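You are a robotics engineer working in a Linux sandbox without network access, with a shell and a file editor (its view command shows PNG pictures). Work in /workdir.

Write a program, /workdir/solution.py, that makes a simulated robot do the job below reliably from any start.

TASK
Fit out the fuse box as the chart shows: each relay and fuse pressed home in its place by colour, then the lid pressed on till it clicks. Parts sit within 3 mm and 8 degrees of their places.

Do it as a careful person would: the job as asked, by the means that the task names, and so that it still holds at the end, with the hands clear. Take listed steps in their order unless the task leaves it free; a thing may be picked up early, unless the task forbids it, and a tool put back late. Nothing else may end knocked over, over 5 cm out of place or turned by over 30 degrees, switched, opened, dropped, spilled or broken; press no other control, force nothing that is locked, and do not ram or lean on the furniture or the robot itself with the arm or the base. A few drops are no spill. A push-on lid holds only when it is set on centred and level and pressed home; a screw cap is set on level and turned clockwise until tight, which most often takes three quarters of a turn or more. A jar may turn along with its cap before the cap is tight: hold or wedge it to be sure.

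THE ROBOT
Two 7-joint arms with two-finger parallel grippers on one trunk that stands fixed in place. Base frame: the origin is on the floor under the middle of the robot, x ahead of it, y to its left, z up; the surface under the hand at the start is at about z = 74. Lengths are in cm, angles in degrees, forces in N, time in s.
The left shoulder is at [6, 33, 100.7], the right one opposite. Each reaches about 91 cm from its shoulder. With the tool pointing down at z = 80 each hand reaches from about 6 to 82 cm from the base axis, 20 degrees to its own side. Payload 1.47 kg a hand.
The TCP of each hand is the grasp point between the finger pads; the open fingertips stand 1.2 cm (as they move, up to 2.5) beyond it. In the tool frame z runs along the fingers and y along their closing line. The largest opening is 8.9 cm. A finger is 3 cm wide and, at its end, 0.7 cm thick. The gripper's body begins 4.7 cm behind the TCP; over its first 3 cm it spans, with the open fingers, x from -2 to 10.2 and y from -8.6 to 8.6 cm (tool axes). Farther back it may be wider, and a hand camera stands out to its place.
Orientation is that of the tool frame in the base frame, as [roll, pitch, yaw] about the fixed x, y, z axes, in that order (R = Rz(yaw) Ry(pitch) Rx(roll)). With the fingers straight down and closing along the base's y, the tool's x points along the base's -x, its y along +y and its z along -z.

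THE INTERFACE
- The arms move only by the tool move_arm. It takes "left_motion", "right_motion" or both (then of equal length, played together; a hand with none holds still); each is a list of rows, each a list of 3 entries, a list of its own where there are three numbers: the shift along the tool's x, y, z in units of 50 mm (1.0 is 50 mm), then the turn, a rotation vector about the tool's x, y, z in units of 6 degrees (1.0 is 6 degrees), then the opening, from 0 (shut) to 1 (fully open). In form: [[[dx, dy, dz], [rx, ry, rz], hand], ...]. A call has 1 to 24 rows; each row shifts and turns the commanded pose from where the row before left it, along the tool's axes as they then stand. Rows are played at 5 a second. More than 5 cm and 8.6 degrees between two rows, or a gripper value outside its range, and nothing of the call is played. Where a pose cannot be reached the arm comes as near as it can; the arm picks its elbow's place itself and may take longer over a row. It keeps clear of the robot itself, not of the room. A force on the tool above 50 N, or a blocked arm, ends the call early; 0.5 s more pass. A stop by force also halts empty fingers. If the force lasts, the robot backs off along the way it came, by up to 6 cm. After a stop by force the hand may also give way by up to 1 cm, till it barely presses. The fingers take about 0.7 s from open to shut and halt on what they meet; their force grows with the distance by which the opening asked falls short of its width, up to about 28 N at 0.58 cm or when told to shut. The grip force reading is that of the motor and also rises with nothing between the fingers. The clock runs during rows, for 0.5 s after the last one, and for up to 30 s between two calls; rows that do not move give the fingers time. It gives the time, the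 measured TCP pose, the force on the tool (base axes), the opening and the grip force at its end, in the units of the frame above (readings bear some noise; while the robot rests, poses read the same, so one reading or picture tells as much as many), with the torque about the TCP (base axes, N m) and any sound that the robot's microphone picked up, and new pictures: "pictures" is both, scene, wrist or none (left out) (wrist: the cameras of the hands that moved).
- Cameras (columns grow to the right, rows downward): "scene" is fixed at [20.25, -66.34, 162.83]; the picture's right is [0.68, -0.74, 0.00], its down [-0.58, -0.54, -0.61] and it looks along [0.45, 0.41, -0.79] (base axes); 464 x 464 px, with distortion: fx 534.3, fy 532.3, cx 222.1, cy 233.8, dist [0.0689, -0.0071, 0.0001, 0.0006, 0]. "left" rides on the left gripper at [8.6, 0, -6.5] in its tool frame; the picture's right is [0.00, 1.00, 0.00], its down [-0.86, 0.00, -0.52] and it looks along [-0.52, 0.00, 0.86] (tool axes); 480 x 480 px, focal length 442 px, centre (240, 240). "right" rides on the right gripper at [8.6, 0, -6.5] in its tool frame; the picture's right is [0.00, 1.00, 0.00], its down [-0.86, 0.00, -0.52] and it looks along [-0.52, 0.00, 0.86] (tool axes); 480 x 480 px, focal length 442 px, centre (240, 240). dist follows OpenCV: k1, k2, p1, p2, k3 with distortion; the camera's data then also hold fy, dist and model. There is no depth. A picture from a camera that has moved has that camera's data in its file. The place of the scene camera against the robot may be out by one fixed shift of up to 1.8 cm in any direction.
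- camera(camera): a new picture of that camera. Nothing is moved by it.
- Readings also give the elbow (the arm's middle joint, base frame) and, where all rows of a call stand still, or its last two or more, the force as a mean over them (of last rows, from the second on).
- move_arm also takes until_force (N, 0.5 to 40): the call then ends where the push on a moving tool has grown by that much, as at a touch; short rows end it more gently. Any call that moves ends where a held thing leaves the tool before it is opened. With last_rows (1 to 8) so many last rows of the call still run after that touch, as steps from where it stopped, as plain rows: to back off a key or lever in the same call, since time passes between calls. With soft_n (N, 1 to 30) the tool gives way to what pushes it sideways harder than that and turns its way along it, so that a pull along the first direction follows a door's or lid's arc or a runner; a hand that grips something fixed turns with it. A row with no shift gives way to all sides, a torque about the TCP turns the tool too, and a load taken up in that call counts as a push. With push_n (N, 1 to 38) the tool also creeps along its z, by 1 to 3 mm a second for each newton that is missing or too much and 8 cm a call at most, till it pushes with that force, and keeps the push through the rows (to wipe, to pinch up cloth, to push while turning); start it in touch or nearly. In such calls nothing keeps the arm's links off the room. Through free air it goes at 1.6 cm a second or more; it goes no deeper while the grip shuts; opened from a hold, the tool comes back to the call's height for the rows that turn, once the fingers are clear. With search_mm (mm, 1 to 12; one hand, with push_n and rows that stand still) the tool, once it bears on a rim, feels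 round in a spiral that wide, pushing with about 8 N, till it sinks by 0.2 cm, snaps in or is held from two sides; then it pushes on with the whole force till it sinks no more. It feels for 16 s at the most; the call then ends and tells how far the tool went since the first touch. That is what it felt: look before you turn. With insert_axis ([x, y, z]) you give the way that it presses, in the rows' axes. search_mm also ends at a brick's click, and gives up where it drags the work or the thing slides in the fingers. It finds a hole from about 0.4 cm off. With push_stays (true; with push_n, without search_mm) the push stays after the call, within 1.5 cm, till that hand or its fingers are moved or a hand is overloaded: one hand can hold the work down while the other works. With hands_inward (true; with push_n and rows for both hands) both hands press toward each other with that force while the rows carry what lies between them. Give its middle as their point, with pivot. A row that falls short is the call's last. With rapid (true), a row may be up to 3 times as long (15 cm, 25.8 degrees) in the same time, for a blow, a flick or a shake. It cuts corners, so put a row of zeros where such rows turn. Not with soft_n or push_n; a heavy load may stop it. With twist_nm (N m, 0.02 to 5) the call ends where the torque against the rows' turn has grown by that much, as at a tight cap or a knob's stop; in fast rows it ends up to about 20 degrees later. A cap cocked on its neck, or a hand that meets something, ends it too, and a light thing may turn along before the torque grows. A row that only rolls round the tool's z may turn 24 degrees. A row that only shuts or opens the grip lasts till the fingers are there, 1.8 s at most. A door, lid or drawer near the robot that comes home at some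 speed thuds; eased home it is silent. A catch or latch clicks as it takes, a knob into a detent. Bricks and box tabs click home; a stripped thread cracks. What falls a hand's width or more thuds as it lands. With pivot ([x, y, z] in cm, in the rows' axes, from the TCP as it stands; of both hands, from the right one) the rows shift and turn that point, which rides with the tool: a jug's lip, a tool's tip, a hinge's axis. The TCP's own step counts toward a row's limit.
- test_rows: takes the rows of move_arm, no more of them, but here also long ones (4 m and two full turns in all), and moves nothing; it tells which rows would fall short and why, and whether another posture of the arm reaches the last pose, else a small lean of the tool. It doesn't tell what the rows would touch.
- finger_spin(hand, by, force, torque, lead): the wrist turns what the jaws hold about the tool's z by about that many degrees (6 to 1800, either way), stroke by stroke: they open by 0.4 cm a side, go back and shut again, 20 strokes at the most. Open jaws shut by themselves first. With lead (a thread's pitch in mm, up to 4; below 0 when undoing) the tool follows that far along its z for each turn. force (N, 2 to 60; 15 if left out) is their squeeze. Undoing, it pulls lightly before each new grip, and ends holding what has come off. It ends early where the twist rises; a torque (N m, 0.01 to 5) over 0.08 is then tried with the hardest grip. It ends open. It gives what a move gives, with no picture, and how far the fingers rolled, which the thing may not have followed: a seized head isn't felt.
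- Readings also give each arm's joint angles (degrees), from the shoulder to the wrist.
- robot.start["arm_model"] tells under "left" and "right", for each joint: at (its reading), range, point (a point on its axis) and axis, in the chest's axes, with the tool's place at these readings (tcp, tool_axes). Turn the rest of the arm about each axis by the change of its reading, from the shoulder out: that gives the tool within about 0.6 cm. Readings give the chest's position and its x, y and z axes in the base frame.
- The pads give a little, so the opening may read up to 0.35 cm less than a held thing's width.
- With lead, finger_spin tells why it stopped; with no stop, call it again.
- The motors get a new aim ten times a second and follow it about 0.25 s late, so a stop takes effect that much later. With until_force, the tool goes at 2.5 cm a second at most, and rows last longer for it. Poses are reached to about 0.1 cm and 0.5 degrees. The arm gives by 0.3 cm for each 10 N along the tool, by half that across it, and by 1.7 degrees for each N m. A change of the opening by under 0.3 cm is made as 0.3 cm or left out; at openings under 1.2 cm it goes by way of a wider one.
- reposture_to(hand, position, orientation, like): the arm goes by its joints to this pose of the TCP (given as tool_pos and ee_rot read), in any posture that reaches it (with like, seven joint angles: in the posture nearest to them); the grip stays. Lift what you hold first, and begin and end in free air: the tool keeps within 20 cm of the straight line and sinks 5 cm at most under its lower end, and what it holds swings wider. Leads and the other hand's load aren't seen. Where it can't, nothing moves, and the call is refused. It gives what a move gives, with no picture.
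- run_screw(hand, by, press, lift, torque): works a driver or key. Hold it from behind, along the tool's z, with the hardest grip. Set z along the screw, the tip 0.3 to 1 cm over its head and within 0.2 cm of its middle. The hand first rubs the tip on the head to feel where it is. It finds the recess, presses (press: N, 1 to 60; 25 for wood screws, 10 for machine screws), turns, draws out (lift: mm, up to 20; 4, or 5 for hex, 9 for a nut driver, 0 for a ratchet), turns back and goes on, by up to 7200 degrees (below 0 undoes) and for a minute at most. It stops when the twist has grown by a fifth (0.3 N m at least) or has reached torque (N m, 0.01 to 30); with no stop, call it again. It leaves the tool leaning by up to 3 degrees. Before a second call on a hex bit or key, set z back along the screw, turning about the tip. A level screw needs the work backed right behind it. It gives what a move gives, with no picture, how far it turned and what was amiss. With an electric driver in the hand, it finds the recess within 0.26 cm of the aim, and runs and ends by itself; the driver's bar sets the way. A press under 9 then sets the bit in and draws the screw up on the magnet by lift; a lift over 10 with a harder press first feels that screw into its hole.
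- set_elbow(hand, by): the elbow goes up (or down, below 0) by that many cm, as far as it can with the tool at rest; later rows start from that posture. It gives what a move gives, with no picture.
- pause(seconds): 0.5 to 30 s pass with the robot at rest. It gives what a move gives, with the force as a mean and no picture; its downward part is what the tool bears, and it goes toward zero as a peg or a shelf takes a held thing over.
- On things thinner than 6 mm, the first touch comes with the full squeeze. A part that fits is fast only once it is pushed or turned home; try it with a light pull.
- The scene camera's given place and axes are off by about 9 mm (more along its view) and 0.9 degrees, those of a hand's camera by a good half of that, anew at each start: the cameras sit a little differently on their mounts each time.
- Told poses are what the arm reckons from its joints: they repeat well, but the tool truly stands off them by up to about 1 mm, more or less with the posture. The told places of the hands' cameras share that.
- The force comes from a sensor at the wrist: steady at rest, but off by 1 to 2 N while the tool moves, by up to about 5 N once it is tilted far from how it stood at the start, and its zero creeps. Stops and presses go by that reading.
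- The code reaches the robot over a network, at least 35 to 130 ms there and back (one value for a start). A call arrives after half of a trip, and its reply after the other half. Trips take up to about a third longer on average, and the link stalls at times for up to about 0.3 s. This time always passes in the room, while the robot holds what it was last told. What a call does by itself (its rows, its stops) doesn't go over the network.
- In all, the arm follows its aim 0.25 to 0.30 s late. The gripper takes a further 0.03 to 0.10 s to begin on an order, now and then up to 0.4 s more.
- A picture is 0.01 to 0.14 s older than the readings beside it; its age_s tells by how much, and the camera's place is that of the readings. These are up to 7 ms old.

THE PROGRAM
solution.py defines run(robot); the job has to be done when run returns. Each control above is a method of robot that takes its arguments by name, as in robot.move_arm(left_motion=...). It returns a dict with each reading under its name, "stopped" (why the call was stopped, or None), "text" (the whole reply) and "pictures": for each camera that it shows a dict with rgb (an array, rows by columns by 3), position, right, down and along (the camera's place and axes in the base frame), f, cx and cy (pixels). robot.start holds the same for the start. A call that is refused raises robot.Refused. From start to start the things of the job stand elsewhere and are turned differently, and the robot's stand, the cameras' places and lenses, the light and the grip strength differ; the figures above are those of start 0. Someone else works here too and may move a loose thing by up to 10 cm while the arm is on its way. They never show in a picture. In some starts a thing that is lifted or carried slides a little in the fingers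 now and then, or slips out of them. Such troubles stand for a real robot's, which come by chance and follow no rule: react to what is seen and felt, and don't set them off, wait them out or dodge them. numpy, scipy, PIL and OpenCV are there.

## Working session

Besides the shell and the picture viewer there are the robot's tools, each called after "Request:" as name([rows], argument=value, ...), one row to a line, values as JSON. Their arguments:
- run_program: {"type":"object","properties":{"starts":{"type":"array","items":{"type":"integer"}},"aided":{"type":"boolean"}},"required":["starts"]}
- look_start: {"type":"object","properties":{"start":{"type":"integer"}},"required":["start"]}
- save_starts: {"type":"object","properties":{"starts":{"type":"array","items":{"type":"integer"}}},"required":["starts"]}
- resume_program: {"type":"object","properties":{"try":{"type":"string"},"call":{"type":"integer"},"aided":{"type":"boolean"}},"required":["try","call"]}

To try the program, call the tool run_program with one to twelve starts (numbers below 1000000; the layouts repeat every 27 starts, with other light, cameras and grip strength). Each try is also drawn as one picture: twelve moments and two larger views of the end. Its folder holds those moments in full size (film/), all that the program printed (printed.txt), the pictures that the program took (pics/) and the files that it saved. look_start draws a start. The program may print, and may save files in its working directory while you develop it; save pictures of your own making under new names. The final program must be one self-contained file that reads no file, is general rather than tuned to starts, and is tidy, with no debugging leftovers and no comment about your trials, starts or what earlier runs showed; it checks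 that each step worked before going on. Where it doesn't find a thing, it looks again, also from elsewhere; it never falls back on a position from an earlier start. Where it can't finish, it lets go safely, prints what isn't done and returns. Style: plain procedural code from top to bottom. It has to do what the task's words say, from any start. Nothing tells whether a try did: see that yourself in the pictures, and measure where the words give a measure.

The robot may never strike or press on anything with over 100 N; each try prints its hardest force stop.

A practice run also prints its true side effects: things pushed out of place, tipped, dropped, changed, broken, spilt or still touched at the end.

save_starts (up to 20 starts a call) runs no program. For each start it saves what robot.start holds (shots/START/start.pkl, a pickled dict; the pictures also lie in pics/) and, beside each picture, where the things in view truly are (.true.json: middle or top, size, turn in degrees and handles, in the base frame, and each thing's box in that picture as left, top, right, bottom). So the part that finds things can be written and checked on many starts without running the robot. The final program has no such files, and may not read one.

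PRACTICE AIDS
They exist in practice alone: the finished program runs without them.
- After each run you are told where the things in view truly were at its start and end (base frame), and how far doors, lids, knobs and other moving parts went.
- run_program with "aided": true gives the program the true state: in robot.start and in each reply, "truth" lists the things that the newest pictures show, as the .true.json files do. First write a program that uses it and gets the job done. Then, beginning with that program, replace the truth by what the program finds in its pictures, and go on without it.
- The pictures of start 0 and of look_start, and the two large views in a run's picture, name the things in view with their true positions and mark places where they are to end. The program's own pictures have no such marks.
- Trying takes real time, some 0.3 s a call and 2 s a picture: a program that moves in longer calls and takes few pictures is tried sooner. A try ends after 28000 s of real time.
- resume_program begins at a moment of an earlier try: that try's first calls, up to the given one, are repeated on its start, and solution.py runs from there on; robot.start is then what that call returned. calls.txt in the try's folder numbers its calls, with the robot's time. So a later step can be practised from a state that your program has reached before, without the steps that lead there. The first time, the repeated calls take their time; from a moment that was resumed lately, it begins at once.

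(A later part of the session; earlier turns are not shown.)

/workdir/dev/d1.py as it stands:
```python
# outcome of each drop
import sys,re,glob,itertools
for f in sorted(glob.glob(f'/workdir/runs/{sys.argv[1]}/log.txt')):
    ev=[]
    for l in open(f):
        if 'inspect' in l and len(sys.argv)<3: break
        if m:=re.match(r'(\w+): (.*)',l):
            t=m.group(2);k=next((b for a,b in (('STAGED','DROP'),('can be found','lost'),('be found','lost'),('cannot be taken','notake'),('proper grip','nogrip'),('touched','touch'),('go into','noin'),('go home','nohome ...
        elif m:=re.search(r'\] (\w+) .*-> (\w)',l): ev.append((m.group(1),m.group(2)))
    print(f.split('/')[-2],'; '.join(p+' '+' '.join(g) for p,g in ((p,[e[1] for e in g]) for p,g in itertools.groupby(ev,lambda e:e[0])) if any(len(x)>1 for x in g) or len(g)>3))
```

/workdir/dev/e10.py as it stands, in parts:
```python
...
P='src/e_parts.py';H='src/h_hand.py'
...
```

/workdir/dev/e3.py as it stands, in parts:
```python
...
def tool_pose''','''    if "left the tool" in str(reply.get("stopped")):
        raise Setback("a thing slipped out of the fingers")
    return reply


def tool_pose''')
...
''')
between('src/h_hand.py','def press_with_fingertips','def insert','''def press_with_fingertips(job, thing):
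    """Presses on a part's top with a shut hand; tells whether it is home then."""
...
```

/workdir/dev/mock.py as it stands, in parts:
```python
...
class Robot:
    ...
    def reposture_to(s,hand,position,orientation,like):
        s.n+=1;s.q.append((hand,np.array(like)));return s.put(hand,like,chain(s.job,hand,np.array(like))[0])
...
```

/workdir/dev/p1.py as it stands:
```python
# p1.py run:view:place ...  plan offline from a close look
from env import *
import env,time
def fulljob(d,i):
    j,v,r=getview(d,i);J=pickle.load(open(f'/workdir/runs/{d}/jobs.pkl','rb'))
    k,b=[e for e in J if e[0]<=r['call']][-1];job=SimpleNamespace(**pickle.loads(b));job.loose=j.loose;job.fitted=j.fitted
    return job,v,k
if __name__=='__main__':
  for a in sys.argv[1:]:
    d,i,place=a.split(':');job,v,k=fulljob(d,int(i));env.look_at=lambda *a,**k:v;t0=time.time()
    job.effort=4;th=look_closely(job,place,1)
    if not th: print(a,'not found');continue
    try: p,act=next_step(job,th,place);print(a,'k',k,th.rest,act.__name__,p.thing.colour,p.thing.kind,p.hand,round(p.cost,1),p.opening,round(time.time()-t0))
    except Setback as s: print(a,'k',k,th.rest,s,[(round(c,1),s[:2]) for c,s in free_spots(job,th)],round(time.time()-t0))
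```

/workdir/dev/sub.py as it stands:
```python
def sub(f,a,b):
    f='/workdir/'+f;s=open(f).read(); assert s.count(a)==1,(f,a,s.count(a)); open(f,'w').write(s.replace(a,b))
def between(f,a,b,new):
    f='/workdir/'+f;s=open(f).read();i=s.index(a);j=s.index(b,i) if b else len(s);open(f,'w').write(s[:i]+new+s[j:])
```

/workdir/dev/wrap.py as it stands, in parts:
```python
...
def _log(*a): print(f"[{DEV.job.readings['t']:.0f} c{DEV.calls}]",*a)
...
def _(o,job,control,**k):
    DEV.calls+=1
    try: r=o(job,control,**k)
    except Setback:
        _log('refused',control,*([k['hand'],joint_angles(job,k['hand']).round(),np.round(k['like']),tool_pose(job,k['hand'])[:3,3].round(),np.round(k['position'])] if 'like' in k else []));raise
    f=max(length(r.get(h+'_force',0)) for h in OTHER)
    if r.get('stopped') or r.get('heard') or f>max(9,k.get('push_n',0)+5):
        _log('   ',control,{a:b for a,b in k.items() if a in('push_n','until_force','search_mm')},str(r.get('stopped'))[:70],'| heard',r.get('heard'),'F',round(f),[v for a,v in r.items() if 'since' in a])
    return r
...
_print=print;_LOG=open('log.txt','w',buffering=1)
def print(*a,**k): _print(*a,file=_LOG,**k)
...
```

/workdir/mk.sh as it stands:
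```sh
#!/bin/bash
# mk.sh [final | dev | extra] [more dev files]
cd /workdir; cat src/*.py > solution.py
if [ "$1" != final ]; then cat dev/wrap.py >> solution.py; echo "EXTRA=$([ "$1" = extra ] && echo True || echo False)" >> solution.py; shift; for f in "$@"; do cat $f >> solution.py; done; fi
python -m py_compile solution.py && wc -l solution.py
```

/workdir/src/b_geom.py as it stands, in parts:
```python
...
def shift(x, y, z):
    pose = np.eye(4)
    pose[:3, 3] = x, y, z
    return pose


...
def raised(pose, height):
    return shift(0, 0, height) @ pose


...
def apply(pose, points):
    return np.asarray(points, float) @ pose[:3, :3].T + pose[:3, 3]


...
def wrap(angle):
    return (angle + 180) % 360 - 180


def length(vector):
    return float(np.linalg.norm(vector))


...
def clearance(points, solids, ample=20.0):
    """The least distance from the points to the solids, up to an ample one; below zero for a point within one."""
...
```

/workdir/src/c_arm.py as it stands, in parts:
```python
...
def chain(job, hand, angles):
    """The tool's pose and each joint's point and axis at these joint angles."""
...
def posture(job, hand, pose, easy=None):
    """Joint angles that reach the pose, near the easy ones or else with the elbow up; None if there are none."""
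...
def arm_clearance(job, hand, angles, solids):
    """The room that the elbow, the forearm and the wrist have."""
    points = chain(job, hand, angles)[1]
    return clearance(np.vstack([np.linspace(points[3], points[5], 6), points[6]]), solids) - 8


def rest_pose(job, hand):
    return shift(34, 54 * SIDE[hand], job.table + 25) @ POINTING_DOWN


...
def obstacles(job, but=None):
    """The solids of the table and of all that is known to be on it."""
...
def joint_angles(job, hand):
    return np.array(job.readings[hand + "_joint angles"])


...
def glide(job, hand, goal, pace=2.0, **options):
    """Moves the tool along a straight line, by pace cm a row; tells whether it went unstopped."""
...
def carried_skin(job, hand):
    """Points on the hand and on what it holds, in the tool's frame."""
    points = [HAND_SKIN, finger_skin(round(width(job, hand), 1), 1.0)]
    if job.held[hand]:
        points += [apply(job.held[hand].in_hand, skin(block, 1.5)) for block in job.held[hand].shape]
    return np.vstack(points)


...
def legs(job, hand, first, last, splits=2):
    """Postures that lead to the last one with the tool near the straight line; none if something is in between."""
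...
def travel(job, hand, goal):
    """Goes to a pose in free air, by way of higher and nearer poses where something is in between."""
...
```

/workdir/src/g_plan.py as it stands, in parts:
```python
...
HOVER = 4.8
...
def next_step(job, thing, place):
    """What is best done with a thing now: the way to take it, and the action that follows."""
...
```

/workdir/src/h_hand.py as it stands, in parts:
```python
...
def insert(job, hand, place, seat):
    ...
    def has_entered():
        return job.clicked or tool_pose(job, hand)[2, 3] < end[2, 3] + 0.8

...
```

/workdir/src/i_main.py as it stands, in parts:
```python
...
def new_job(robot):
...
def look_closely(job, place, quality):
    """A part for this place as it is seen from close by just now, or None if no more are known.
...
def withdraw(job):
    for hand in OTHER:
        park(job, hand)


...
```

```bash
cd /workdir; sed -n 36,46p runs/023_start111/log.txt | cut -c1-220; grep -B14 -A3 tips runs/019_start47/log.txt | cut -c1-200;  grep -B4 -A3 'clear way' runs/019_start41/log.txt runs/018_start7/log.txt| cut -c1-230; grep -h 'refused' runs/02[45]_*/log.txt | cut -c1-200
```

```text
[562 c284]     move_arm {'push_n': 30, 'search_mm': 4} stopped in row 10 (right hand): it sank and bears again, or is held fr | heard snap F 1 [[-0.03, -0.01, -1.08]]
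[562 c284]     pushed [-0.35  1.83 -0.03] 0.87 [0.2, -0.2, 0.8]
[571 c290] F8 blue upright [63.78  9.91 76.78]  -> fit_in right cost 0.9 tilt 10 open 2.1 cpu 0 v34 k286
[588 c296]     closed right 0.87 28.1 [0.9, 0.6, -0.3]
[603 c303]     move_arm {'push_n': 30, 'search_mm': 4} stopped in row 10 (right hand): the force on the tool passed its limit | heard snap F 2 [[-0.04, 0.02, -1.08]]
[603 c303]     pushed [-0.38 -1.82 -0.08] 0.87 [2.1, 0.9, -0.5]
[612 c309] F9 yellow flat [44.15 18.65 74.41]  -> hand_over left cost 3.9 tilt -0 open 4.1 cpu 0 v35 k305
[623 c313]     closed left 0.0 15.1 [0.0, 0.7, 0.2]
F9: the left hand has no proper grip on the yellow fuse
[634 c319] inspect 0.69 7 v36
[644 c326] F9 yellow upright [59.15 17.12 76.78]  -> fit_in right cost 1.0 tilt 10 open 2.1 cpu 0 v38 k319
[340 c190] R3 white upright [ 47.2  -18.13  76.43]  -> fit_in right cost 0.6 tilt -0 open 4.0 cpu 0 v30 k186
[350 c196]     closed right 2.79 27.9 [0.1, -0.2, 0.4]
[361 c200]     move_arm {'push_n': 30, 'search_mm': 4} stopped in row 10 (right hand): it sank and bears again, or is held fr | heard snap F 3 [[0.02, 0.01, -0.8]]
[361 c200]     pushed [ 4.18 -2.48 -0.  ] 2.79 [-2.4, -1.1, 1.1]
[371 c206] R4 brown upright [74.76 22.99 76.43]  -> fit_in left cost 3.7 tilt 40 open 4.0 cpu 0 v31 k202
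[378 c210]     closed left 2.79 28.0 [-0.9, -3.9, 1.6]
[390 c216]     move_arm {'push_n': 30, 'search_mm': 4} stopped in row 10 (left hand): it sank and bears again, or is held fro | heard None F 5 [[-0.2, -0.07, -0.68]]
[390 c216]     pushed [ 4.13 -7.53  0.36] 2.79 [-2.7, -2.8, 2.8]
[402 c223]     move_arm {'push_n': 34} stopped in row 5 (left hand): the arm was blocked; the commanded pose  | heard None F 5 []
[406 c225]     move_arm {'push_n': 38} stopped in row 5 (left hand): the arm was blocked; the commanded pose  | heard None F 7 []
[410 c227]     move_arm {'push_n': 38} stopped in row 5 (left hand): the arm was blocked; the commanded pose  | heard None F 7 []
[412 c228]     pushed [ 4.35 -7.5   0.27] 2.79 [-1.8, -5.3, -1.7]
[429 c238]     move_arm {'until_force': 4} stopped in row 9 (right hand): the force on the tool changed by as muc | heard None F 1 []
[434 c241]     move_arm {'push_n': 22} None | heard snap F 21 []
[437 c243]     tips True True
[442 c247] F6 orange flat [53.57 -2.26 74.41]  -> hand_over left cost 3.2 tilt -0 open 4.1 cpu 0 v32 k244
[458 c255]     closed left 2.93 28.2 [0.1, -0.1, -0.2]
[472 c261]     closed right 0.87 27.6 [1.6, 0.3, -0.9]
runs/019_start41/log.txt-[443 c253] R3 white upside down [ 62.21 -10.53  79.76]  -> set_down right cost 4.8 tilt 60 open 4.0 cpu 8 v40 k224
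runs/019_start41/log.txt-[461 c258]     closed right 2.79 27.7 [-0.4, 0.2, -0.8]
runs/019_start41/log.txt-[481 c270] R3 white flat [ 46.99 -17.91  75.4 ]  -> set_down left cost 4.8 tilt 50 open 4.0 cpu 1 v41 k267
runs/019_start41/log.txt-[495 c276]     closed left 2.79 28.2 [-0.3, 0.1, 1.8]
runs/019_start41/log.txt:R3: the left hand has no clear way
runs/019_start41/log.txt-[518 c289] R3 white upright [ 46.95 -18.11  76.43]  -> fit_in right cost 1.1 tilt 0 open 4.0 cpu 0 v42 k285
runs/019_start41/log.txt-[526 c293]     closed right 2.79 28.1 [0.0, -0.2, -0.2]
runs/019_start41/log.txt-[541 c299]     move_arm {'push_n': 30, 'search_mm': 4} stopped in row 10 (right hand): it sank and bears again, or is held fr | heard snap F 1 [[-0.02, 0.03, -0.84]]
--
runs/018_start7/log.txt-R2: the grey relay cannot be taken as it lies
runs/018_start7/log.txt-R2: given up
runs/018_start7/log.txt-[430 c176] R3 white flat [80.8  -2.98 75.4 ] true-est [0.03 0.02 0.  ] tilt 90 yaw -0 -> set_down right cost 2.4 tilt 30 open 4.0 cpu 4 v32 k172
runs/018_start7/log.txt-[441 c180]     closed right 2.8 28.2 [-0.2, -0.5, -0.1]
runs/018_start7/log.txt:R3: the right hand has no clear way
runs/018_start7/log.txt-[465 c193] R3 white flat [ 46.99 -18.1   75.4 ] true-est [0.02 0.09 0.  ] tilt 90 yaw 0 -> set_down right cost 5.4 tilt 50 open 4.0 cpu 3 v33 k189
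runs/018_start7/log.txt-[480 c198]     closed right 2.8 28.3 [0.0, -0.4, 0.4]
runs/018_start7/log.txt-[491 c203]     move_arm {'until_force': 3} stopped in row 7 (right hand): the force on the tool changed by as muc | heard None F 1 []
[154 c87] refused reposture_to right [16. 63.  8. 42. 23. 72. 92.] [ -15.    7.    7.  141.   73.   64. -144.] [71.  1. 87.] [ 47. -20.  87.]
[466 c241] refused reposture_to left [   0.   44.   22.   88.   39.   48. -103.] [ 20.  44.  11.  77.  17.  67. -92.] [64.  2. 83.] [57. -4. 84.]
[408 c212] refused reposture_to right [-36. -24.  -1. 137.  -0.  68. -36.] [29. 52. -0. 64.  0. 64. 17.] [ 34. -54.  99.] [65.  0. 81.]
[452 c233] refused reposture_to right [-16.   5.  12. 141.  49.   9. 117.] [-11.   1.  44. 145.  48.  -1.  29.] [ 56. -39.  86.] [ 51. -11.  89.]
```

```bash
cd /workdir/dev; python - <<'E'
from sub import *
sub('src/h_hand.py','< end[2, 3] + 0.8','< end[2, 3] + 0.92')
sub('dev/wrap.py','''    except Setback:
        _log('refused',control''','''    except Setback as e:
        _log('refused' if isinstance(e,Refusal) else 'slipped',str(e)[26:120],control''')
E
cd ..; ./mk.sh dev
```

```text
1818 solution.py
```

Request:
run_program(starts=[121,122,123,124,125,126,127,128,129,130,131,132])

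```text
start 121: the program ran to its end; ended at 987 s after 552 calls; force stops 0; side effects: none; picture: runs/026_start121/film.png
truly, at the start (base frame, cm): green fuse middle [54.2, 13.5, 76.1], turned 90.0 degrees; blue fuse middle [67.0, 6.0, 74.4], turned 149.0 degrees; yellow fuse middle [54.2, 20.7, 76.1], turned 90.0 degrees; red fuse middle [58.8, 13.5, 76.1], turned 90.0 degrees; orange fuse middle [54.2, 6.3, 76.1], turned 90.0 degrees; orange fuse middle [62.1, 27.3, 74.4], turned 148.0 degrees; green fuse middle [54.2, 9.9, 76.1], turned 90.0 degrees; blue fuse middle [58.8, 6.3, 76.1], turned 90.0 degrees; yellow fuse middle [54.2, 17.1, 76.1], turned 90.0 degrees; black relay middle [74.7, 4.9, 75.4], turned 103.0 degrees; grey relay middle [82.5, 14.9, 75.4], turned 142.0 degrees; white relay middle [79.4, -12.5, 75.4], turned 142.0 degrees; brown relay middle [66.5, 13.9, 75.4], turned -168.0 degrees; fuse box lid middle [65.0, -48.2, 77.1], turned -156.0 degrees; purple fuse middle [58.8, 17.1, 76.1], turned 90.0 degrees
truly, at the end (base frame, cm): orange fuse middle [58.6, -22.2, 78.9], turned 90.0 degrees; fuse box lid middle [63.0, -15.0, 80.3], turned -90.0 degrees
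fitted 14 real 758 cpu 61

start 122: the program ran to its end; ended at 1026 s after 566 calls; force stops 0; side effects: none; picture: runs/026_start122/film.png
truly, at the start (base frame, cm): green fuse middle [42.1, 11.1, 74.4], turned 127.0 degrees; blue fuse middle [58.8, 9.9, 76.1], turned 90.0 degrees; yellow fuse middle [40.7, 15.7, 74.4], turned -92.0 degrees; red fuse middle [58.8, 13.5, 76.1], turned 90.0 degrees; orange fuse middle [54.2, 6.3, 76.1], turned 90.0 degrees; orange fuse middle [56.8, 25.3, 74.6], turned 90.0 degrees; green fuse middle [47.0, -0.9, 74.4], turned -87.0 degrees; blue fuse middle [57.9, 1.7, 74.4], turned -99.0 degrees; yellow fuse middle [41.4, 4.7, 74.4], turned 22.0 degrees; black relay middle [71.5, 11.0, 75.4], turned 144.0 degrees; grey relay middle [53.5, 32.7, 75.4], turned 48.0 degrees; white relay middle [66.5, 4.6, 75.4], turned -180.0 degrees; brown relay middle [73.5, 21.3, 75.4], turned -143.0 degrees; fuse box lid middle [57.1, -42.4, 77.1], turned 159.0 degrees; purple fuse middle [58.8, 17.1, 76.1], turned 90.0 degrees
truly, at the end (base frame, cm): orange fuse middle [58.6, -22.2, 78.9], turned 90.0 degrees; fuse box lid middle [63.0, -15.0, 80.3], turned -90.0 degrees
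fitted 14 real 785 cpu 58

start 123: the program ran to its end; ended at 1035 s after 589 calls; force stops 0; side effects: none; picture: runs/026_start123/film.png
truly, at the start (base frame, cm): green fuse middle [54.2, 8.5, 76.1], turned 90.0 degrees; blue fuse middle [58.8, 4.9, 76.1], turned 90.0 degrees; yellow fuse middle [65.7, 20.0, 74.4], turned -59.0 degrees; red fuse middle [58.8, 8.5, 76.1], turned 90.0 degrees; orange fuse middle [54.2, 1.3, 76.1], turned 90.0 degrees; orange fuse middle [56.3, 25.4, 74.4], turned -58.0 degrees; green fuse middle [41.5, -0.5, 74.4], turned -180.0 degrees; blue fuse middle [58.8, 1.3, 76.1], turned 90.0 degrees; yellow fuse middle [46.6, 13.1, 74.4], turned 165.0 degrees; black relay middle [75.7, 0.5, 75.4], turned 92.0 degrees; grey relay middle [67.8, 27.3, 75.4], turned 171.0 degrees; white relay middle [68.2, 2.5, 75.4], turned 52.0 degrees; brown relay middle [66.5, 13.9, 75.4], turned 167.0 degrees; fuse box lid middle [58.1, -59.3, 77.1], turned 75.0 degrees; purple fuse middle [58.8, 12.1, 76.1], turned 90.0 degrees
truly, at the end (base frame, cm): orange fuse middle [58.6, -27.2, 78.9], turned 90.0 degrees; fuse box lid middle [63.0, -20.0, 80.3], turned -90.0 degrees
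fitted 14 real 798 cpu 67

start 124: the program ran to its end; ended at 853 s after 460 calls; force stops 1, the hardest at 86 N; side effects: none; picture: runs/026_start124/film.png
truly, at the start (base frame, cm): green fuse middle [43.9, 0.5, 74.4], turned -103.0 degrees; blue fuse middle [58.8, -0.1, 76.1], turned 90.0 degrees; yellow fuse middle [50.6, 16.3, 74.4], turned 7.0 degrees; red fuse middle [58.8, 3.5, 76.1], turned 90.0 degrees; orange fuse middle [39.3, -10.6, 74.4], turned 94.0 degrees; orange fuse middle [58.8, 10.7, 76.1], turned 90.0 degrees; green fuse middle [54.2, -0.1, 76.1], turned 90.0 degrees; blue fuse middle [60.2, -10.4, 74.9], turned 90.0 degrees; yellow fuse middle [35.0, -3.9, 74.4], turned 10.0 degrees; black relay middle [76.3, -3.6, 75.9], turned 116.0 degrees; grey relay middle [61.5, 17.9, 75.4], turned 6.0 degrees; white relay middle [67.9, -7.1, 75.9], turned 96.0 degrees; brown relay middle [65.2, 0.9, 75.9], turned 112.0 degrees; fuse box lid middle [60.3, -63.4, 77.1], turned -98.0 degrees; purple fuse middle [58.8, 7.1, 76.1], turned 90.0 degrees
truly, at the end (base frame, cm): red fuse middle [58.6, -28.6, 78.9], turned 90.0 degrees; fuse box lid middle [63.0, -25.0, 80.3], turned 90.0 degrees
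fitted 14 real 654 cpu 42

start 125: the program ran to its end; ended at 951 s after 512 calls; force stops 0; side effects: none; picture: runs/026_start125/film.png
truly, at the start (base frame, cm): green fuse middle [40.5, 8.0, 74.4], turned 178.0 degrees; blue fuse middle [63.8, 9.9, 76.1], turned 90.0 degrees; yellow fuse middle [53.0, 20.4, 74.4], turned -41.0 degrees; red fuse middle [63.8, 13.5, 76.1], turned 90.0 degrees; orange fuse middle [53.6, -2.8, 74.4], turned 132.0 degrees; orange fuse middle [61.4, 24.7, 74.4], turned 95.0 degrees; green fuse middle [42.0, 2.4, 74.4], turned -161.0 degrees; blue fuse middle [63.8, 6.3, 76.1], turned 90.0 degrees; yellow fuse middle [50.8, 29.0, 74.4], turned -25.0 degrees; black relay middle [73.8, 6.8, 75.4], turned 37.0 degrees; grey relay middle [87.8, 11.9, 75.4], turned -2.0 degrees; white relay middle [72.0, 0.2, 75.5], turned 83.0 degrees; brown relay middle [69.8, 20.0, 75.9], turned 106.0 degrees; fuse box lid middle [60.8, -45.5, 77.1], turned -69.0 degrees; purple fuse middle [63.8, 17.1, 76.1], turned 90.0 degrees
truly, at the end (base frame, cm): red fuse middle [63.6, -18.6, 78.9], turned 90.0 degrees; fuse box lid middle [68.0, -15.0, 80.3], turned 90.0 degrees
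fitted 14 real 717 cpu 39

start 126: the program ran to its end; ended at 999 s after 524 calls; force stops 0; side effects: none; picture: runs/026_start126/film.png
truly, at the start (base frame, cm): green fuse middle [59.2, 13.5, 76.1], turned 90.0 degrees; blue fuse middle [63.8, 9.9, 76.1], turned 90.0 degrees; yellow fuse middle [60.0, 26.2, 74.4], turned 83.0 degrees; red fuse middle [63.8, 13.5, 76.1], turned 90.0 degrees; orange fuse middle [48.0, -3.8, 74.4], turned 62.0 degrees; orange fuse middle [63.8, 20.7, 76.1], turned 90.0 degrees; green fuse middle [48.5, 9.9, 74.4], turned 34.0 degrees; blue fuse middle [65.0, -1.4, 75.0], turned 119.0 degrees; yellow fuse middle [51.2, 17.9, 74.4], turned 2.0 degrees; black relay middle [76.4, 10.0, 75.4], turned 35.0 degrees; grey relay middle [70.7, 31.1, 75.4], turned -65.0 degrees; white relay middle [82.0, 2.4, 75.4], turned 50.0 degrees; brown relay middle [72.3, 18.1, 75.4], turned -81.0 degrees; fuse box lid middle [67.0, -48.3, 77.1], turned -122.0 degrees; purple fuse middle [63.8, 17.1, 76.1], turned 90.0 degrees
truly, at the end (base frame, cm): orange fuse middle [63.6, -22.2, 78.9], turned 90.0 degrees; fuse box lid middle [68.0, -15.0, 80.3], turned -90.0 degrees
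fitted 14 real 752 cpu 46

start 127: the program ran to its end; ended at 1050 s after 556 calls; force stops 0; side effects: none; picture: runs/026_start127/film.png
truly, at the start (base frame, cm): green fuse middle [54.2, 18.5, 76.1], turned 90.0 degrees; blue fuse middle [58.8, 14.9, 76.1], turned 90.0 degrees; yellow fuse middle [54.2, 25.7, 76.1], turned 90.0 degrees; red fuse middle [58.8, 18.5, 76.1], turned 90.0 degrees; orange fuse middle [48.0, -1.9, 74.4], turned -97.0 degrees; orange fuse middle [66.3, 27.2, 74.4], turned 78.0 degrees; green fuse middle [36.2, 11.6, 74.4], turned -154.0 degrees; blue fuse middle [51.4, 4.4, 74.4], turned -15.0 degrees; yellow fuse middle [45.9, 21.3, 74.4], turned 4.0 degrees; black relay middle [79.0, 10.7, 75.4], turned 52.0 degrees; grey relay middle [65.5, 20.7, 75.4], turned -114.0 degrees; white relay middle [76.5, 3.3, 75.4], turned -108.0 degrees; brown relay middle [86.0, 12.1, 75.4], turned -93.0 degrees; fuse box lid middle [58.2, -40.5, 77.1], turned -162.0 degrees; purple fuse middle [58.8, 22.1, 76.1], turned 90.0 degrees
truly, at the end (base frame, cm): red fuse middle [58.6, -13.6, 78.9], turned 90.0 degrees; fuse box lid middle [63.0, -10.0, 80.3], turned -90.0 degrees
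fitted 14 real 795 cpu 49

start 128: the program ran to its end; ended at 1036 s after 548 calls; force stops 0; side effects: none; picture: runs/026_start128/film.png
truly, at the start (base frame, cm): green fuse middle [59.2, 18.5, 76.1], turned 90.0 degrees; blue fuse middle [63.8, 14.9, 76.1], turned 90.0 degrees; yellow fuse middle [36.4, 25.2, 74.4], turned 154.0 degrees; red fuse middle [63.8, 18.5, 76.1], turned 90.0 degrees; orange fuse middle [52.9, -2.3, 74.4], turned -161.0 degrees; orange fuse middle [70.4, 33.7, 74.4], turned -162.0 degrees; green fuse middle [52.9, 7.5, 74.4], turned -35.0 degrees; blue fuse middle [68.4, 7.9, 74.4], turned -163.0 degrees; yellow fuse middle [40.5, 11.5, 74.4], turned -51.0 degrees; black relay middle [74.3, 13.1, 75.9], turned 88.0 degrees; grey relay middle [83.3, 20.9, 75.4], turned -75.0 degrees; white relay middle [77.5, 7.3, 75.4], turned 117.0 degrees; brown relay middle [74.8, 23.0, 75.9], turned 119.0 degrees; fuse box lid middle [71.2, -46.0, 77.1], turned 7.0 degrees; purple fuse middle [63.8, 22.1, 76.1], turned 90.0 degrees
truly, at the end (base frame, cm): orange fuse middle [63.6, -17.2, 78.9], turned 90.0 degrees; fuse box lid middle [68.0, -10.0, 80.3], turned 90.0 degrees
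fitted 14 real 791 cpu 50

start 129: the program ran to its end; ended at 1157 s after 612 calls; force stops 0; side effects: none; picture: runs/026_start129/film.png
truly, at the start (base frame, cm): green fuse middle [45.0, 1.5, 74.4], turned 173.0 degrees; blue fuse middle [68.0, -1.1, 74.4], turned -2.0 degrees; yellow fuse middle [40.3, 0.7, 74.4], turned -93.0 degrees; red fuse middle [63.8, 3.5, 76.1], turned 90.0 degrees; orange fuse middle [52.6, -12.7, 74.4], turned -138.0 degrees; orange fuse middle [62.1, 15.3, 74.4], turned -69.0 degrees; green fuse middle [55.3, -0.7, 74.4], turned 1.0 degrees; blue fuse middle [61.2, -9.0, 74.4], turned -105.0 degrees; yellow fuse middle [47.7, 12.3, 74.4], turned 34.0 degrees; black relay middle [72.3, -2.3, 75.4], turned -100.0 degrees; grey relay middle [85.0, 3.8, 75.4], turned -48.0 degrees; white relay middle [80.2, -10.0, 75.4], turned 73.0 degrees; brown relay middle [78.1, 10.3, 75.4], turned 61.0 degrees; fuse box lid middle [58.9, -61.5, 77.1], turned 106.0 degrees; purple fuse middle [63.8, 7.1, 76.1], turned 90.0 degrees
truly, at the end (base frame, cm): orange fuse middle [63.6, -32.2, 78.9], turned 90.0 degrees; fuse box lid middle [68.0, -25.0, 80.3], turned -90.0 degrees
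fitted 14 real 859 cpu 55

start 130: the program ran to its end; ended at 857 s after 470 calls; force stops 0; side effects: none; picture: runs/026_start130/film.png
truly, at the start (base frame, cm): green fuse middle [54.2, 8.5, 76.1], turned 90.0 degrees; blue fuse middle [58.8, 4.9, 76.1], turned 90.0 degrees; yellow fuse middle [46.5, 13.2, 74.4], turned -29.0 degrees; red fuse middle [58.8, 8.5, 76.1], turned 90.0 degrees; orange fuse middle [42.0, 3.7, 74.4], turned 142.0 degrees; orange fuse middle [48.4, 20.3, 74.4], turned -45.0 degrees; green fuse middle [54.2, 4.9, 76.1], turned 90.0 degrees; blue fuse middle [58.8, 1.3, 76.1], turned 90.0 degrees; yellow fuse middle [54.2, 12.1, 76.1], turned 90.0 degrees; black relay middle [84.0, 3.7, 75.4], turned 15.0 degrees; grey relay middle [66.7, 17.0, 75.4], turned -145.0 degrees; white relay middle [70.8, 0.8, 75.4], turned -150.0 degrees; brown relay middle [73.1, 10.5, 75.4], turned 14.0 degrees; fuse box lid middle [68.6, -48.1, 77.1], turned 172.0 degrees; purple fuse middle [58.8, 12.1, 76.1], turned 90.0 degrees
truly, at the end (base frame, cm): orange fuse middle [58.6, -27.2, 78.9], turned 90.0 degrees; fuse box lid middle [63.0, -20.0, 80.3], turned -90.0 degrees
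fitted 14 real 669 cpu 46

start 131: the program ran to its end; ended at 880 s after 483 calls; force stops 0; side effects: none; picture: runs/026_start131/film.png
truly, at the start (base frame, cm): green fuse middle [54.2, 13.5, 76.1], turned 90.0 degrees; blue fuse middle [58.8, 9.9, 76.1], turned 90.0 degrees; yellow fuse middle [46.5, 15.0, 74.4], turned 58.0 degrees; red fuse middle [58.8, 13.5, 76.1], turned 90.0 degrees; orange fuse middle [54.2, 6.3, 76.1], turned 90.0 degrees; orange fuse middle [60.2, 31.9, 74.4], turned -157.0 degrees; green fuse middle [54.2, 9.9, 76.1], turned 90.0 degrees; blue fuse middle [58.8, 6.3, 76.1], turned 90.0 degrees; yellow fuse middle [50.3, 18.9, 74.4], turned 180.0 degrees; black relay middle [67.0, 12.2, 75.4], turned 52.0 degrees; grey relay middle [76.5, 24.4, 75.4], turned -135.0 degrees; white relay middle [76.1, -1.5, 75.9], turned 78.0 degrees; brown relay middle [68.0, 4.1, 75.4], turned -53.0 degrees; fuse box lid middle [68.7, -41.7, 77.1], turned 165.0 degrees; purple fuse middle [58.8, 17.1, 76.1], turned 90.0 degrees
truly, at the end (base frame, cm): orange fuse middle [58.6, -22.2, 78.9], turned 90.0 degrees; fuse box lid middle [63.0, -15.0, 80.3], turned -90.0 degrees
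fitted 14 real 710 cpu 54

start 132: the program ran to its end; ended at 1277 s after 691 calls; force stops 0; side effects: none; picture: runs/026_start132/film.png
truly, at the start (base frame, cm): green fuse middle [54.2, 8.5, 76.1], turned 90.0 degrees; blue fuse middle [58.8, 4.9, 76.1], turned 90.0 degrees; yellow fuse middle [48.4, 8.6, 74.4], turned 1.0 degrees; red fuse middle [58.8, 8.5, 76.1], turned 90.0 degrees; orange fuse middle [54.2, 1.3, 76.1], turned 90.0 degrees; orange fuse middle [65.8, 25.2, 74.4], turned 106.0 degrees; green fuse middle [54.2, 4.9, 76.1], turned 90.0 degrees; blue fuse middle [58.8, 1.3, 76.1], turned 90.0 degrees; yellow fuse middle [51.7, 20.9, 74.4], turned 78.0 degrees; black relay middle [76.0, 7.1, 75.4], turned -111.0 degrees; grey relay middle [79.8, 17.3, 75.4], turned -102.0 degrees; white relay middle [68.3, 4.5, 75.4], turned -132.0 degrees; brown relay middle [72.7, 19.7, 75.4], turned 65.0 degrees; fuse box lid middle [57.3, -49.7, 77.1], turned -44.0 degrees; purple fuse middle [58.8, 12.1, 76.1], turned 90.0 degrees
truly, at the end (base frame, cm): brown relay middle [67.1, -27.5, 79.3], turned 90.0 degrees; fuse box lid middle [63.0, -20.0, 80.3], turned 90.0 degrees
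fitted 14 real 948 cpu 91
```

```bash
cd /workdir; grep -B8 -A8 'passed its' runs/026_start124/log.txt | cut -c1-230; cd dev; python d1.py '026_*' all; grep -h 'refused\|slipped' ../runs/026_*/log.txt | cut -c1-260
```

```text
[120 c86] box [ 63.08 -24.94  78.47] [ 62.97 -24.96  78.38] rack [-6.49 28.52 -2.77] True 15 ['blac', 'blac', 'blue', 'blue', 'brow', 'gree', 'gree', 'grey', 'oran', 'oran', 'purp', 'red', 'whit', 'yell', 'yell']
[135 c90] R1 black upright [76.22 -3.6  76.43]  -> fit_in right cost 0.9 tilt 15 open 4.0 cpu 0 v25 k86
[144 c95]     closed right 2.79 27.8 [-0.5, -0.4, 0.6]
[153 c99]     move_arm {'push_n': 30, 'search_mm': 4} stopped in row 10 (right hand): it sank and bears again, or is held fr | heard None F 1 [[-0.07, -0.01, -0.61]]
[153 c99]     pushed [4.2  7.48 0.49] 2.79 [-0.6, -0.6, 0.9]
[163 c105]     move_arm {'push_n': 32} None | heard snap F 31 []
[165 c106]     pushed [4.21 7.49 0.06] 2.79 [2.2, 0.4, 3.7]
[174 c112] R2 grey flat [60.95 17.95 75.4 ]  -> set_down right cost 5.0 tilt 50 open 4.0 cpu 2 v26 k108
[182 c115]     reposture_to {} stopped (right hand): the force on the tool passed its limit at 86 N ( | heard None F 3 []
R2: stopped (right hand): the force on the tool passed its limit at 86 N (the readings are from after the stop); the commanded pose is now the measured one
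[187 c119] inspect 0.76 1 v27
[192 c123] R2 grey flat [60.96 17.92 75.4 ]  -> set_down right cost 5.2 tilt 55 open 4.0 cpu 2 v28 k119
[210 c131]     closed right 2.79 28.5 [-2.6, -0.5, 0.9]
[231 c144] R2 grey upright [ 47.   -18.05  76.43]  -> fit_in right cost 0.7 tilt -0 open 4.0 cpu 0 v29 k140
[242 c148]     closed right 2.79 28.2 [-0.3, -0.1, 0.3]
[256 c155]     move_arm {'push_n': 30, 'search_mm': 4} stopped in row 10 (right hand): it sank and bears again, or is held fr | heard snap F 1 [[0.04, 0.0, -0.79]]
[256 c155]     pushed [4.19 2.48 0.04] 2.79 [0.5, 0.0, -0.3]
[263 c161] R3 white upright [67.82 -7.14 76.43]  -> fit_in right cost 0.5 tilt 0 open 4.0 cpu 0 v30 k157
026_start121 
026_start122 
026_start123 R1 s SLIP s f; R3 s nogrip s s f
026_start124 R2 s stopped (right hand): the forc s f
026_start125 F3 h SLIP h
026_start126 F8 s nogrip s h
026_start127 R3 s s f nogrip s f
026_start128 F6 h nogrip h
026_start129 
026_start130 
026_start131 
026_start132 R4 s f nogrip s s SLIP s s s s; F3 h SLIP h
[818 c451] refused it found no way there; nothing moved reposture_to left [ 16.   1.  12. 144.  -1.  35. 117.] [  15.    9.   12.  140.   77.   36. -131.] [41. 15. 82.] [42.  5. 82.]
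[819 c453] refused it found no way there; nothing moved reposture_to left [ 27.  -5.   1. 142.  -0.  42. 116.] [  19.    3.    8.  141.   71.   39. -122.] [41. 15. 86.] [42.  5. 86.]
[151 c100] slipped  fingers reposture_to right [ 34.   3.  -8. 145. -63.  27. 109.] [ 34.   3.  -8. 146. -63.  26. 110.] [ 46. -17.  82.] [ 46. -18.  82.]
R1: a thing slipped out of the fingers
[430 c257] refused it found no way there; nothing moved reposture_to right [ 46.   7.  -7. 146. -85.  46. 144.] [ 38.  31.  -5. 101. -20.  82. -28.] [ 46. -17.  82.] [ 48. -17.  83.]
[516 c289] refused it found no way there; nothing moved reposture_to left [ 40.  13.   1. 128.  -0.  39.  61.] [  15.    9.   12.  140.   77.   36. -131.] [41.  2. 82.] [42.  5. 82.]
[665 c362] refused it found no way there; nothing moved reposture_to left [ 37.   5.  -0. 139.   0.  36.  37.] [  15.    9.   12.  140.   77.   36. -131.] [39.  8. 82.] [42.  5. 82.]
[758 c406] slipped  fingers reposture_to left [ 11.  15.  13. 133.  72.  37.  52.] [  9.  15.  16. 133.  71.  36.  53.] [46.  5. 82.] [46.  5. 82.]
F3: a thing slipped out of the fingers
[415 c238] refused it found no way there; nothing moved reposture_to right [  9.  18.   6. 123.  32.  63.  39.] [ -11.    9.    9.  144.   82.   52. -147.] [ 43. -13.  82.] [ 47. -20.  82.]
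[416 c240] refused it found no way there; nothing moved reposture_to right [  9.  13.   5. 122.  31.  68.  42.] [  -8.    2.    6.  145.   78.   55. -139.] [ 43. -13.  86.] [ 47. -20.  86.]
[302 c173] refused it found no way there; nothing moved reposture_to left [-35. -24.  -1. 136.  -1.  68. -36.] [ 66.  58.  -9.  57. -20.  78. -63.] [34. 54. 99.] [ 46. -19.  82.]
[610 c326] slipped  fingers reposture_to right [  11.   18.   13.  134.   92.   50. -145.] [   7.   19.   15.  138.  105.   52. -156.] [44. -0. 82.] [45. -2. 82.]
R4: a thing slipped out of the fingers
[1024 c550] slipped  fingers reposture_to right [ 15.   8.   1. 125.  40.  51. -15.] [ 14.   8.   2. 123.  35.  52. -11.] [ 49. -11.  89.] [ 50. -12.  89.]
F3: a thing slipped out of the fingers
```

```bash
cd /workdir/dev; sed -n 107,132p ../runs/026_start124/calls.txt | tr '\n' ';'; ls ../runs/026_start124 ../runs/026_start124/film; cat > q8.py <<'E'
from p1 import *
job,v,k=fulljob('026_start124',26);env.look_at=lambda *a,**k:v
th=look_closely(job,'R2',1);p,a=next_step(job,th,'R2');print(v.hand,p.hand,p.cost,p.grasp)
first=posture(job,'right',rest_pose(job,'right'));last=posture(job,'right',raised(p.grasp,HOVER));print(first,last)
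job.readings={'right_width':4.0,'left_width':8.9,'left_tool_pos':[34,54,99],'left_ee_rot':[180,0,0]}
print(len(legs(job,'right',first,last)),legs(job,'right',first,last))
pts=carried_skin(job,'right');S=obstacles(job);A,B=chain(job,'right',first)[0][:3,3],chain(job,'right',last)[0][:3,3]
for t in np.linspace(0,1,21):
    q=first+(last-first)*t;P=chain(job,'right',q)[0];x=P[:3,3]
    print(round(t,2),x,round(clearance(apply(P,pts),S),1),round(arm_clearance(job,'right',q,S),1),round(length(np.cross(x-A,B-A))/length(B-A),1))
E
python q8.py
```

```text
107 166.8 s move_arm;108 168.7 s move_arm;109 170.9 s reposture_to;110 173.0 s reposture_to;111 173.8 s move_arm;112 174.0 s camera;113 178.3 s reposture_to;114 179.3 s move_arm;115 181.9 s reposture_to;116 183.8 s move_arm;117 185.5 s reposture_to;118 186.8 s move_arm;119 187.0 s camera;120 189.4 s reposture_to;121 191.7 s reposture_to;122 192.5 s move_arm;123 192.7 s camera;124 197.1 s reposture_to;125 198.6 s move_arm;126 201.5 s reposture_to;127 203.7 s reposture_to;128 206.6 s move_arm;129 207.6 s move_arm;130 208.7 s move_arm;131 209.9 s move_arm;132 211.8 s move_arm;../runs/026_start124:
calls.txt
film
film.png
jobs.pkl
log.txt
pics
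printed.txt
solution.py
views.pkl

../runs/026_start124/film:
00_0s.png
01_35s.png
02_62s.png
03_98s.png
04_146s.png
05_208s.png
06_259s.png
07_366s.png
08_521s.png
09_677s.png
10_751s.png
11_853s.png
left right 4.9675086985782535 [[ 0.64  0.1   0.76 58.67]
 [ 0.07 -0.99  0.08 17.71]
 [ 0.77  0.   -0.64 77.32]
 [ 0.    0.    0.    1.  ]]
[-36.85 -24.2    0.   136.57   0.    67.63 -36.84] [ 81.08  55.41 -43.5   91.8  -29.08  11.35  84.07]
1 [array([ 81.08,  55.41, -43.5 ,  91.8 , -29.08,  11.35,  84.07])]
0.0 [ 34. -54.  99.] 20.0 12.0 0.0
0.05 [ 37.02 -53.7   98.52] 20.0 12.0 2.8
0.1 [ 40.1  -53.09  97.9 ] 20.0 12.0 5.5
0.15 [ 43.22 -52.16  97.17] 18.4 12.0 8.2
0.2 [ 46.33 -50.89  96.32] 16.6 12.0 10.7
0.25 [ 49.39 -49.26  95.4 ] 15.2 12.0 13.1
0.3 [ 52.38 -47.26  94.41] 14.3 12.0 15.3
0.35 [ 55.25 -44.89  93.38] 13.8 12.0 17.3
0.4 [ 57.96 -42.13  92.34] 11.6 12.0 18.9
0.45 [ 60.47 -38.99  91.3 ] 9.7 12.0 20.3
0.5 [ 62.74 -35.45  90.28] 8.6 12.0 21.3
0.55 [ 64.71 -31.53  89.3 ] 7.6 12.0 21.9
0.6 [ 66.33 -27.21  88.37] 6.6 12.0 22.0
0.65 [ 67.55 -22.51  87.49] 3.6 12.0 21.6
0.7 [ 68.29 -17.45  86.66] 2.5 11.1 20.6
0.75 [ 68.48 -12.05  85.88] 2.8 11.5 19.0
0.8 [68.04 -6.36 85.14] 4.4 11.2 16.8
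0.85 [66.91 -0.45 84.42] 3.8 9.8 13.7
0.9 [65.01  5.6  83.7 ] 3.5 8.8 9.9
0.95 [62.28 11.7  82.94] 3.8 8.4 5.4
1.0 [58.67 17.71 82.13] 2.7 8.9 0.0
```

```bash
cd /workdir; cp solution.py dev/last_dev.py; cat > solution.py <<'E'
def run(robot):
    s=robot.start
    print({k:s[k] for k in ('t','stopped','right_tool_pos','right_ee_rot','right_joint angles','left_tool_pos','left_joint angles')})
E
```

```text
(no output)
```

Request:
resume_program(try="026_start124", call=115)

```text
start 124: the program ran to its end; ended at 182 s after 0 calls; force stops 1, the hardest at 86 N; side effects: fb relay1 is still touched; picture: runs/027_start124/film.png
truly, at the start (base frame, cm): green fuse middle [43.9, 0.5, 74.4], turned -103.0 degrees; blue fuse middle [58.8, -0.1, 76.1], turned 90.0 degrees; yellow fuse middle [50.6, 16.3, 74.4], turned 7.0 degrees; red fuse middle [58.8, 3.5, 76.1], turned 90.0 degrees; orange fuse middle [39.3, -10.6, 74.4], turned 94.0 degrees; orange fuse middle [58.8, 10.7, 76.1], turned 90.0 degrees; green fuse middle [54.2, -0.1, 76.1], turned 90.0 degrees; blue fuse middle [60.2, -10.4, 74.9], turned 90.0 degrees; yellow fuse middle [35.0, -3.9, 74.4], turned 10.0 degrees; black relay middle [76.3, -3.6, 75.9], turned 116.0 degrees; grey relay middle [61.5, 17.9, 75.4], turned 6.0 degrees; white relay middle [67.9, -7.1, 75.9], turned 96.0 degrees; brown relay middle [65.2, 0.9, 75.9], turned 112.0 degrees; fuse box lid middle [60.3, -63.4, 77.1], turned -98.0 degrees; purple fuse middle [58.8, 7.1, 76.1], turned 90.0 degrees
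truly, at the end (base frame, cm): green fuse middle [43.9, 0.5, 74.4], turned -103.0 degrees; blue fuse middle [58.8, -0.1, 76.1], turned 90.0 degrees; yellow fuse middle [50.6, 16.3, 74.4], turned 7.0 degrees; red fuse middle [58.8, 3.5, 76.1], turned 90.0 degrees; orange fuse middle [39.3, -10.6, 74.4], turned 94.0 degrees; orange fuse middle [58.8, 10.7, 76.1], turned 90.0 degrees; green fuse middle [54.2, -0.1, 76.1], turned 90.0 degrees; blue fuse middle [60.2, -10.4, 74.9], turned 90.0 degrees; yellow fuse middle [35.0, -3.9, 74.4], turned 10.0 degrees; black relay middle [67.2, -17.4, 79.2], turned 90.0 degrees; grey relay middle [61.5, 17.9, 75.4], turned 6.0 degrees; white relay middle [67.9, -7.1, 75.9], turned 96.0 degrees; brown relay middle [65.2, 0.9, 75.9], turned 112.0 degrees; fuse box lid middle [60.3, -63.4, 77.1], turned -98.0 degrees; fuse chart middle [92.1, -14.8, 87.3], turned -90.0 degrees; purple fuse middle [58.8, 7.1, 76.1], turned 90.0 degrees
{'t': 181.9, 'stopped': 'stopped (right hand): the force on the tool passed its limit at 86 N (the readings are from after the stop); the commanded pose is now the measured one', 'right_tool_pos': [64.86, -20.69, 83.62], 'right_ee_rot': [153.3, -23.3, 4.3], 'right_joint angles': [48.9, 32.1, -32.9, 109.5, -29.5, 33.3, 47.0], 'left_tool_pos': [34.08, 53.9, 99.0], 'left_joint angles': [-34.8, -24.3, -1.7, 136.7, -0.6, 67.4, -36.2]}
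```

```bash
cd /workdir; ./mk.sh final
```

```text
1734 solution.py
```

```bash
cd /workdir; cat > dev/probe.py <<'E'
PAIRS=[('left',[16,1,12,144,-1,35,117],[15,9,12,140,77,36,-131]),('left',[40,13,1,128,0,39,61],[15,9,12,140,77,36,-131]),
('right',[46,7,-7,146,-85,46,144],[38,31,-5,101,-20,82,-28]),('right',[9,18,6,123,32,63,39],[-11,9,9,144,82,52,-147]),
('right',[16,63,8,42,23,72,92],[-15,7,7,141,73,64,-144]),('right',[-16,5,12,141,49,9,117],[-11,1,44,145,48,-1,29])]
def run(robot):
    job=new_job(robot);withdraw(job);job.box=shift(63,-20,78.4)
    for hand,a,b in PAIRS:
        a,b=np.array(a,float),np.array(b,float);withdraw(job);P=chain(job,hand,a)[0]
        travel(job,hand,raised(P,12));travel(job,hand,P);out=[]
        for t in np.linspace(0,1,17):
            q=a+(b-a)*t;P=chain(job,hand,q)[0];t0=job.readings['t']
            try:
                r=robot.reposture_to(hand=hand,position=P[:3,3].tolist(),like=q.tolist(),orientation=Rotation.from_matrix(P[:3,:3]).as_euler('xyz',degrees=True).tolist());job.readings.update(r)
                out.append(f"{np.abs(joint_angles(job,hand)-q).max():.0f}/{r['t']-t0:.1f}")
            except robot.Refused as e: out.append('REF '+str(e)[:40]+str(q.round()))
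        _print(hand,' '.join(out))
        glide(job,hand,raised(tool_pose(job,hand),6))
    _print(r['text'][:300])
E
./mk.sh dev dev/probe.py
```

```text
1835 solution.py
```

Request:
run_program(starts=[22])

```text
start 22: the program crashed; ended at 117 s after 86 calls; force stops 0; side effects: none; picture: runs/028_start22/film.png
truly, at the start (base frame, cm): green fuse middle [54.2, 8.5, 76.1], turned 90.0 degrees; blue fuse middle [58.8, 4.9, 76.1], turned 90.0 degrees; yellow fuse middle [46.5, 13.2, 74.4], turned -29.0 degrees; red fuse middle [58.8, 8.5, 76.1], turned 90.0 degrees; orange fuse middle [42.0, 3.7, 74.4], turned 142.0 degrees; orange fuse middle [48.4, 20.3, 74.4], turned -45.0 degrees; green fuse middle [54.2, 4.9, 76.1], turned 90.0 degrees; blue fuse middle [58.8, 1.3, 76.1], turned 90.0 degrees; yellow fuse middle [54.2, 12.1, 76.1], turned 90.0 degrees; black relay middle [84.0, 3.7, 75.4], turned 15.0 degrees; grey relay middle [66.7, 17.0, 75.4], turned -145.0 degrees; white relay middle [70.8, 0.8, 75.4], turned -150.0 degrees; brown relay middle [73.1, 10.5, 75.4], turned 14.0 degrees; fuse box lid middle [68.6, -48.1, 77.1], turned 172.0 degrees; purple fuse middle [58.8, 12.1, 76.1], turned 90.0 degrees
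truly, at the end (base frame, cm): green fuse middle [54.2, 8.5, 76.1], turned 90.0 degrees; blue fuse middle [58.8, 4.9, 76.1], turned 90.0 degrees; yellow fuse middle [46.5, 13.2, 74.4], turned -29.0 degrees; red fuse middle [58.8, 8.5, 76.1], turned 90.0 degrees; orange fuse middle [42.0, 3.7, 74.4], turned 142.0 degrees; orange fuse middle [48.4, 20.3, 74.4], turned -45.0 degrees; green fuse middle [54.2, 4.9, 76.1], turned 90.0 degrees; blue fuse middle [58.8, 1.3, 76.1], turned 90.0 degrees; yellow fuse middle [54.2, 12.1, 76.1], turned 90.0 degrees; black relay middle [84.0, 3.7, 75.4], turned 15.0 degrees; grey relay middle [66.7, 17.0, 75.4], turned -145.0 degrees; white relay middle [70.8, 0.8, 75.4], turned -150.0 degrees; brown relay middle [73.1, 10.5, 75.4], turned 14.0 degrees; fuse box lid middle [68.6, -48.1, 77.1], turned 172.0 degrees
left 10/1.1 9/1.1 9/1.2 8/1.1 8/1.1 7/1.2 6/1.1 5/1.1 4/1.2 3/1.1 2/1.2 1/1.1 0/1.1 1/1.2 2/1.1 2/1.2 3/1.1
left 0/1.6 1/1.1 3/1.1 4/1.0 0/1.1 1/1.2 2/1.1 3/1.1 4/1.1 5/1.1 0/1.0 0/1.1 1/1.0 1/1.1 0/1.1 0/1.1 1/1.0
right 1/0.8 1/1.1 1/1.2 1/1.1 1/1.0 1/1.1 2/1.0 2/1.1 3/1.0 1/1.1 2/1.1 1/1.0 2/1.0 1/1.1 3/1.2 1/1.0 1/1.1
right 0/0.9 1/1.0 1/1.2 2/1.0 3/1.1 3/1.1 0/1.1 1/1.0 1/1.1 1/1.1 1/1.1 1/1.0 1/1.1 1/1.1 0/1.1 0/1.1 0/1.0
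Traceback (most recent call last):
  File "solution.py", line 1826, in run
    travel(job,hand,raised(P,12));travel(job,hand,P);out=[]
    ~~~~~~^^^^^^^^^^^^^^^^^^^^^^^
  File "solution.py", line 417, in travel
    raise Setback(f"a pose is out of the {hand} hand's reach")
<run_path>.Setback: a pose is out of the right hand's reach
```

```bash
cd /workdir; ./mk.sh final; cat runs/028*/log.txt | cut -c1-200
```

```text
1734 solution.py
```

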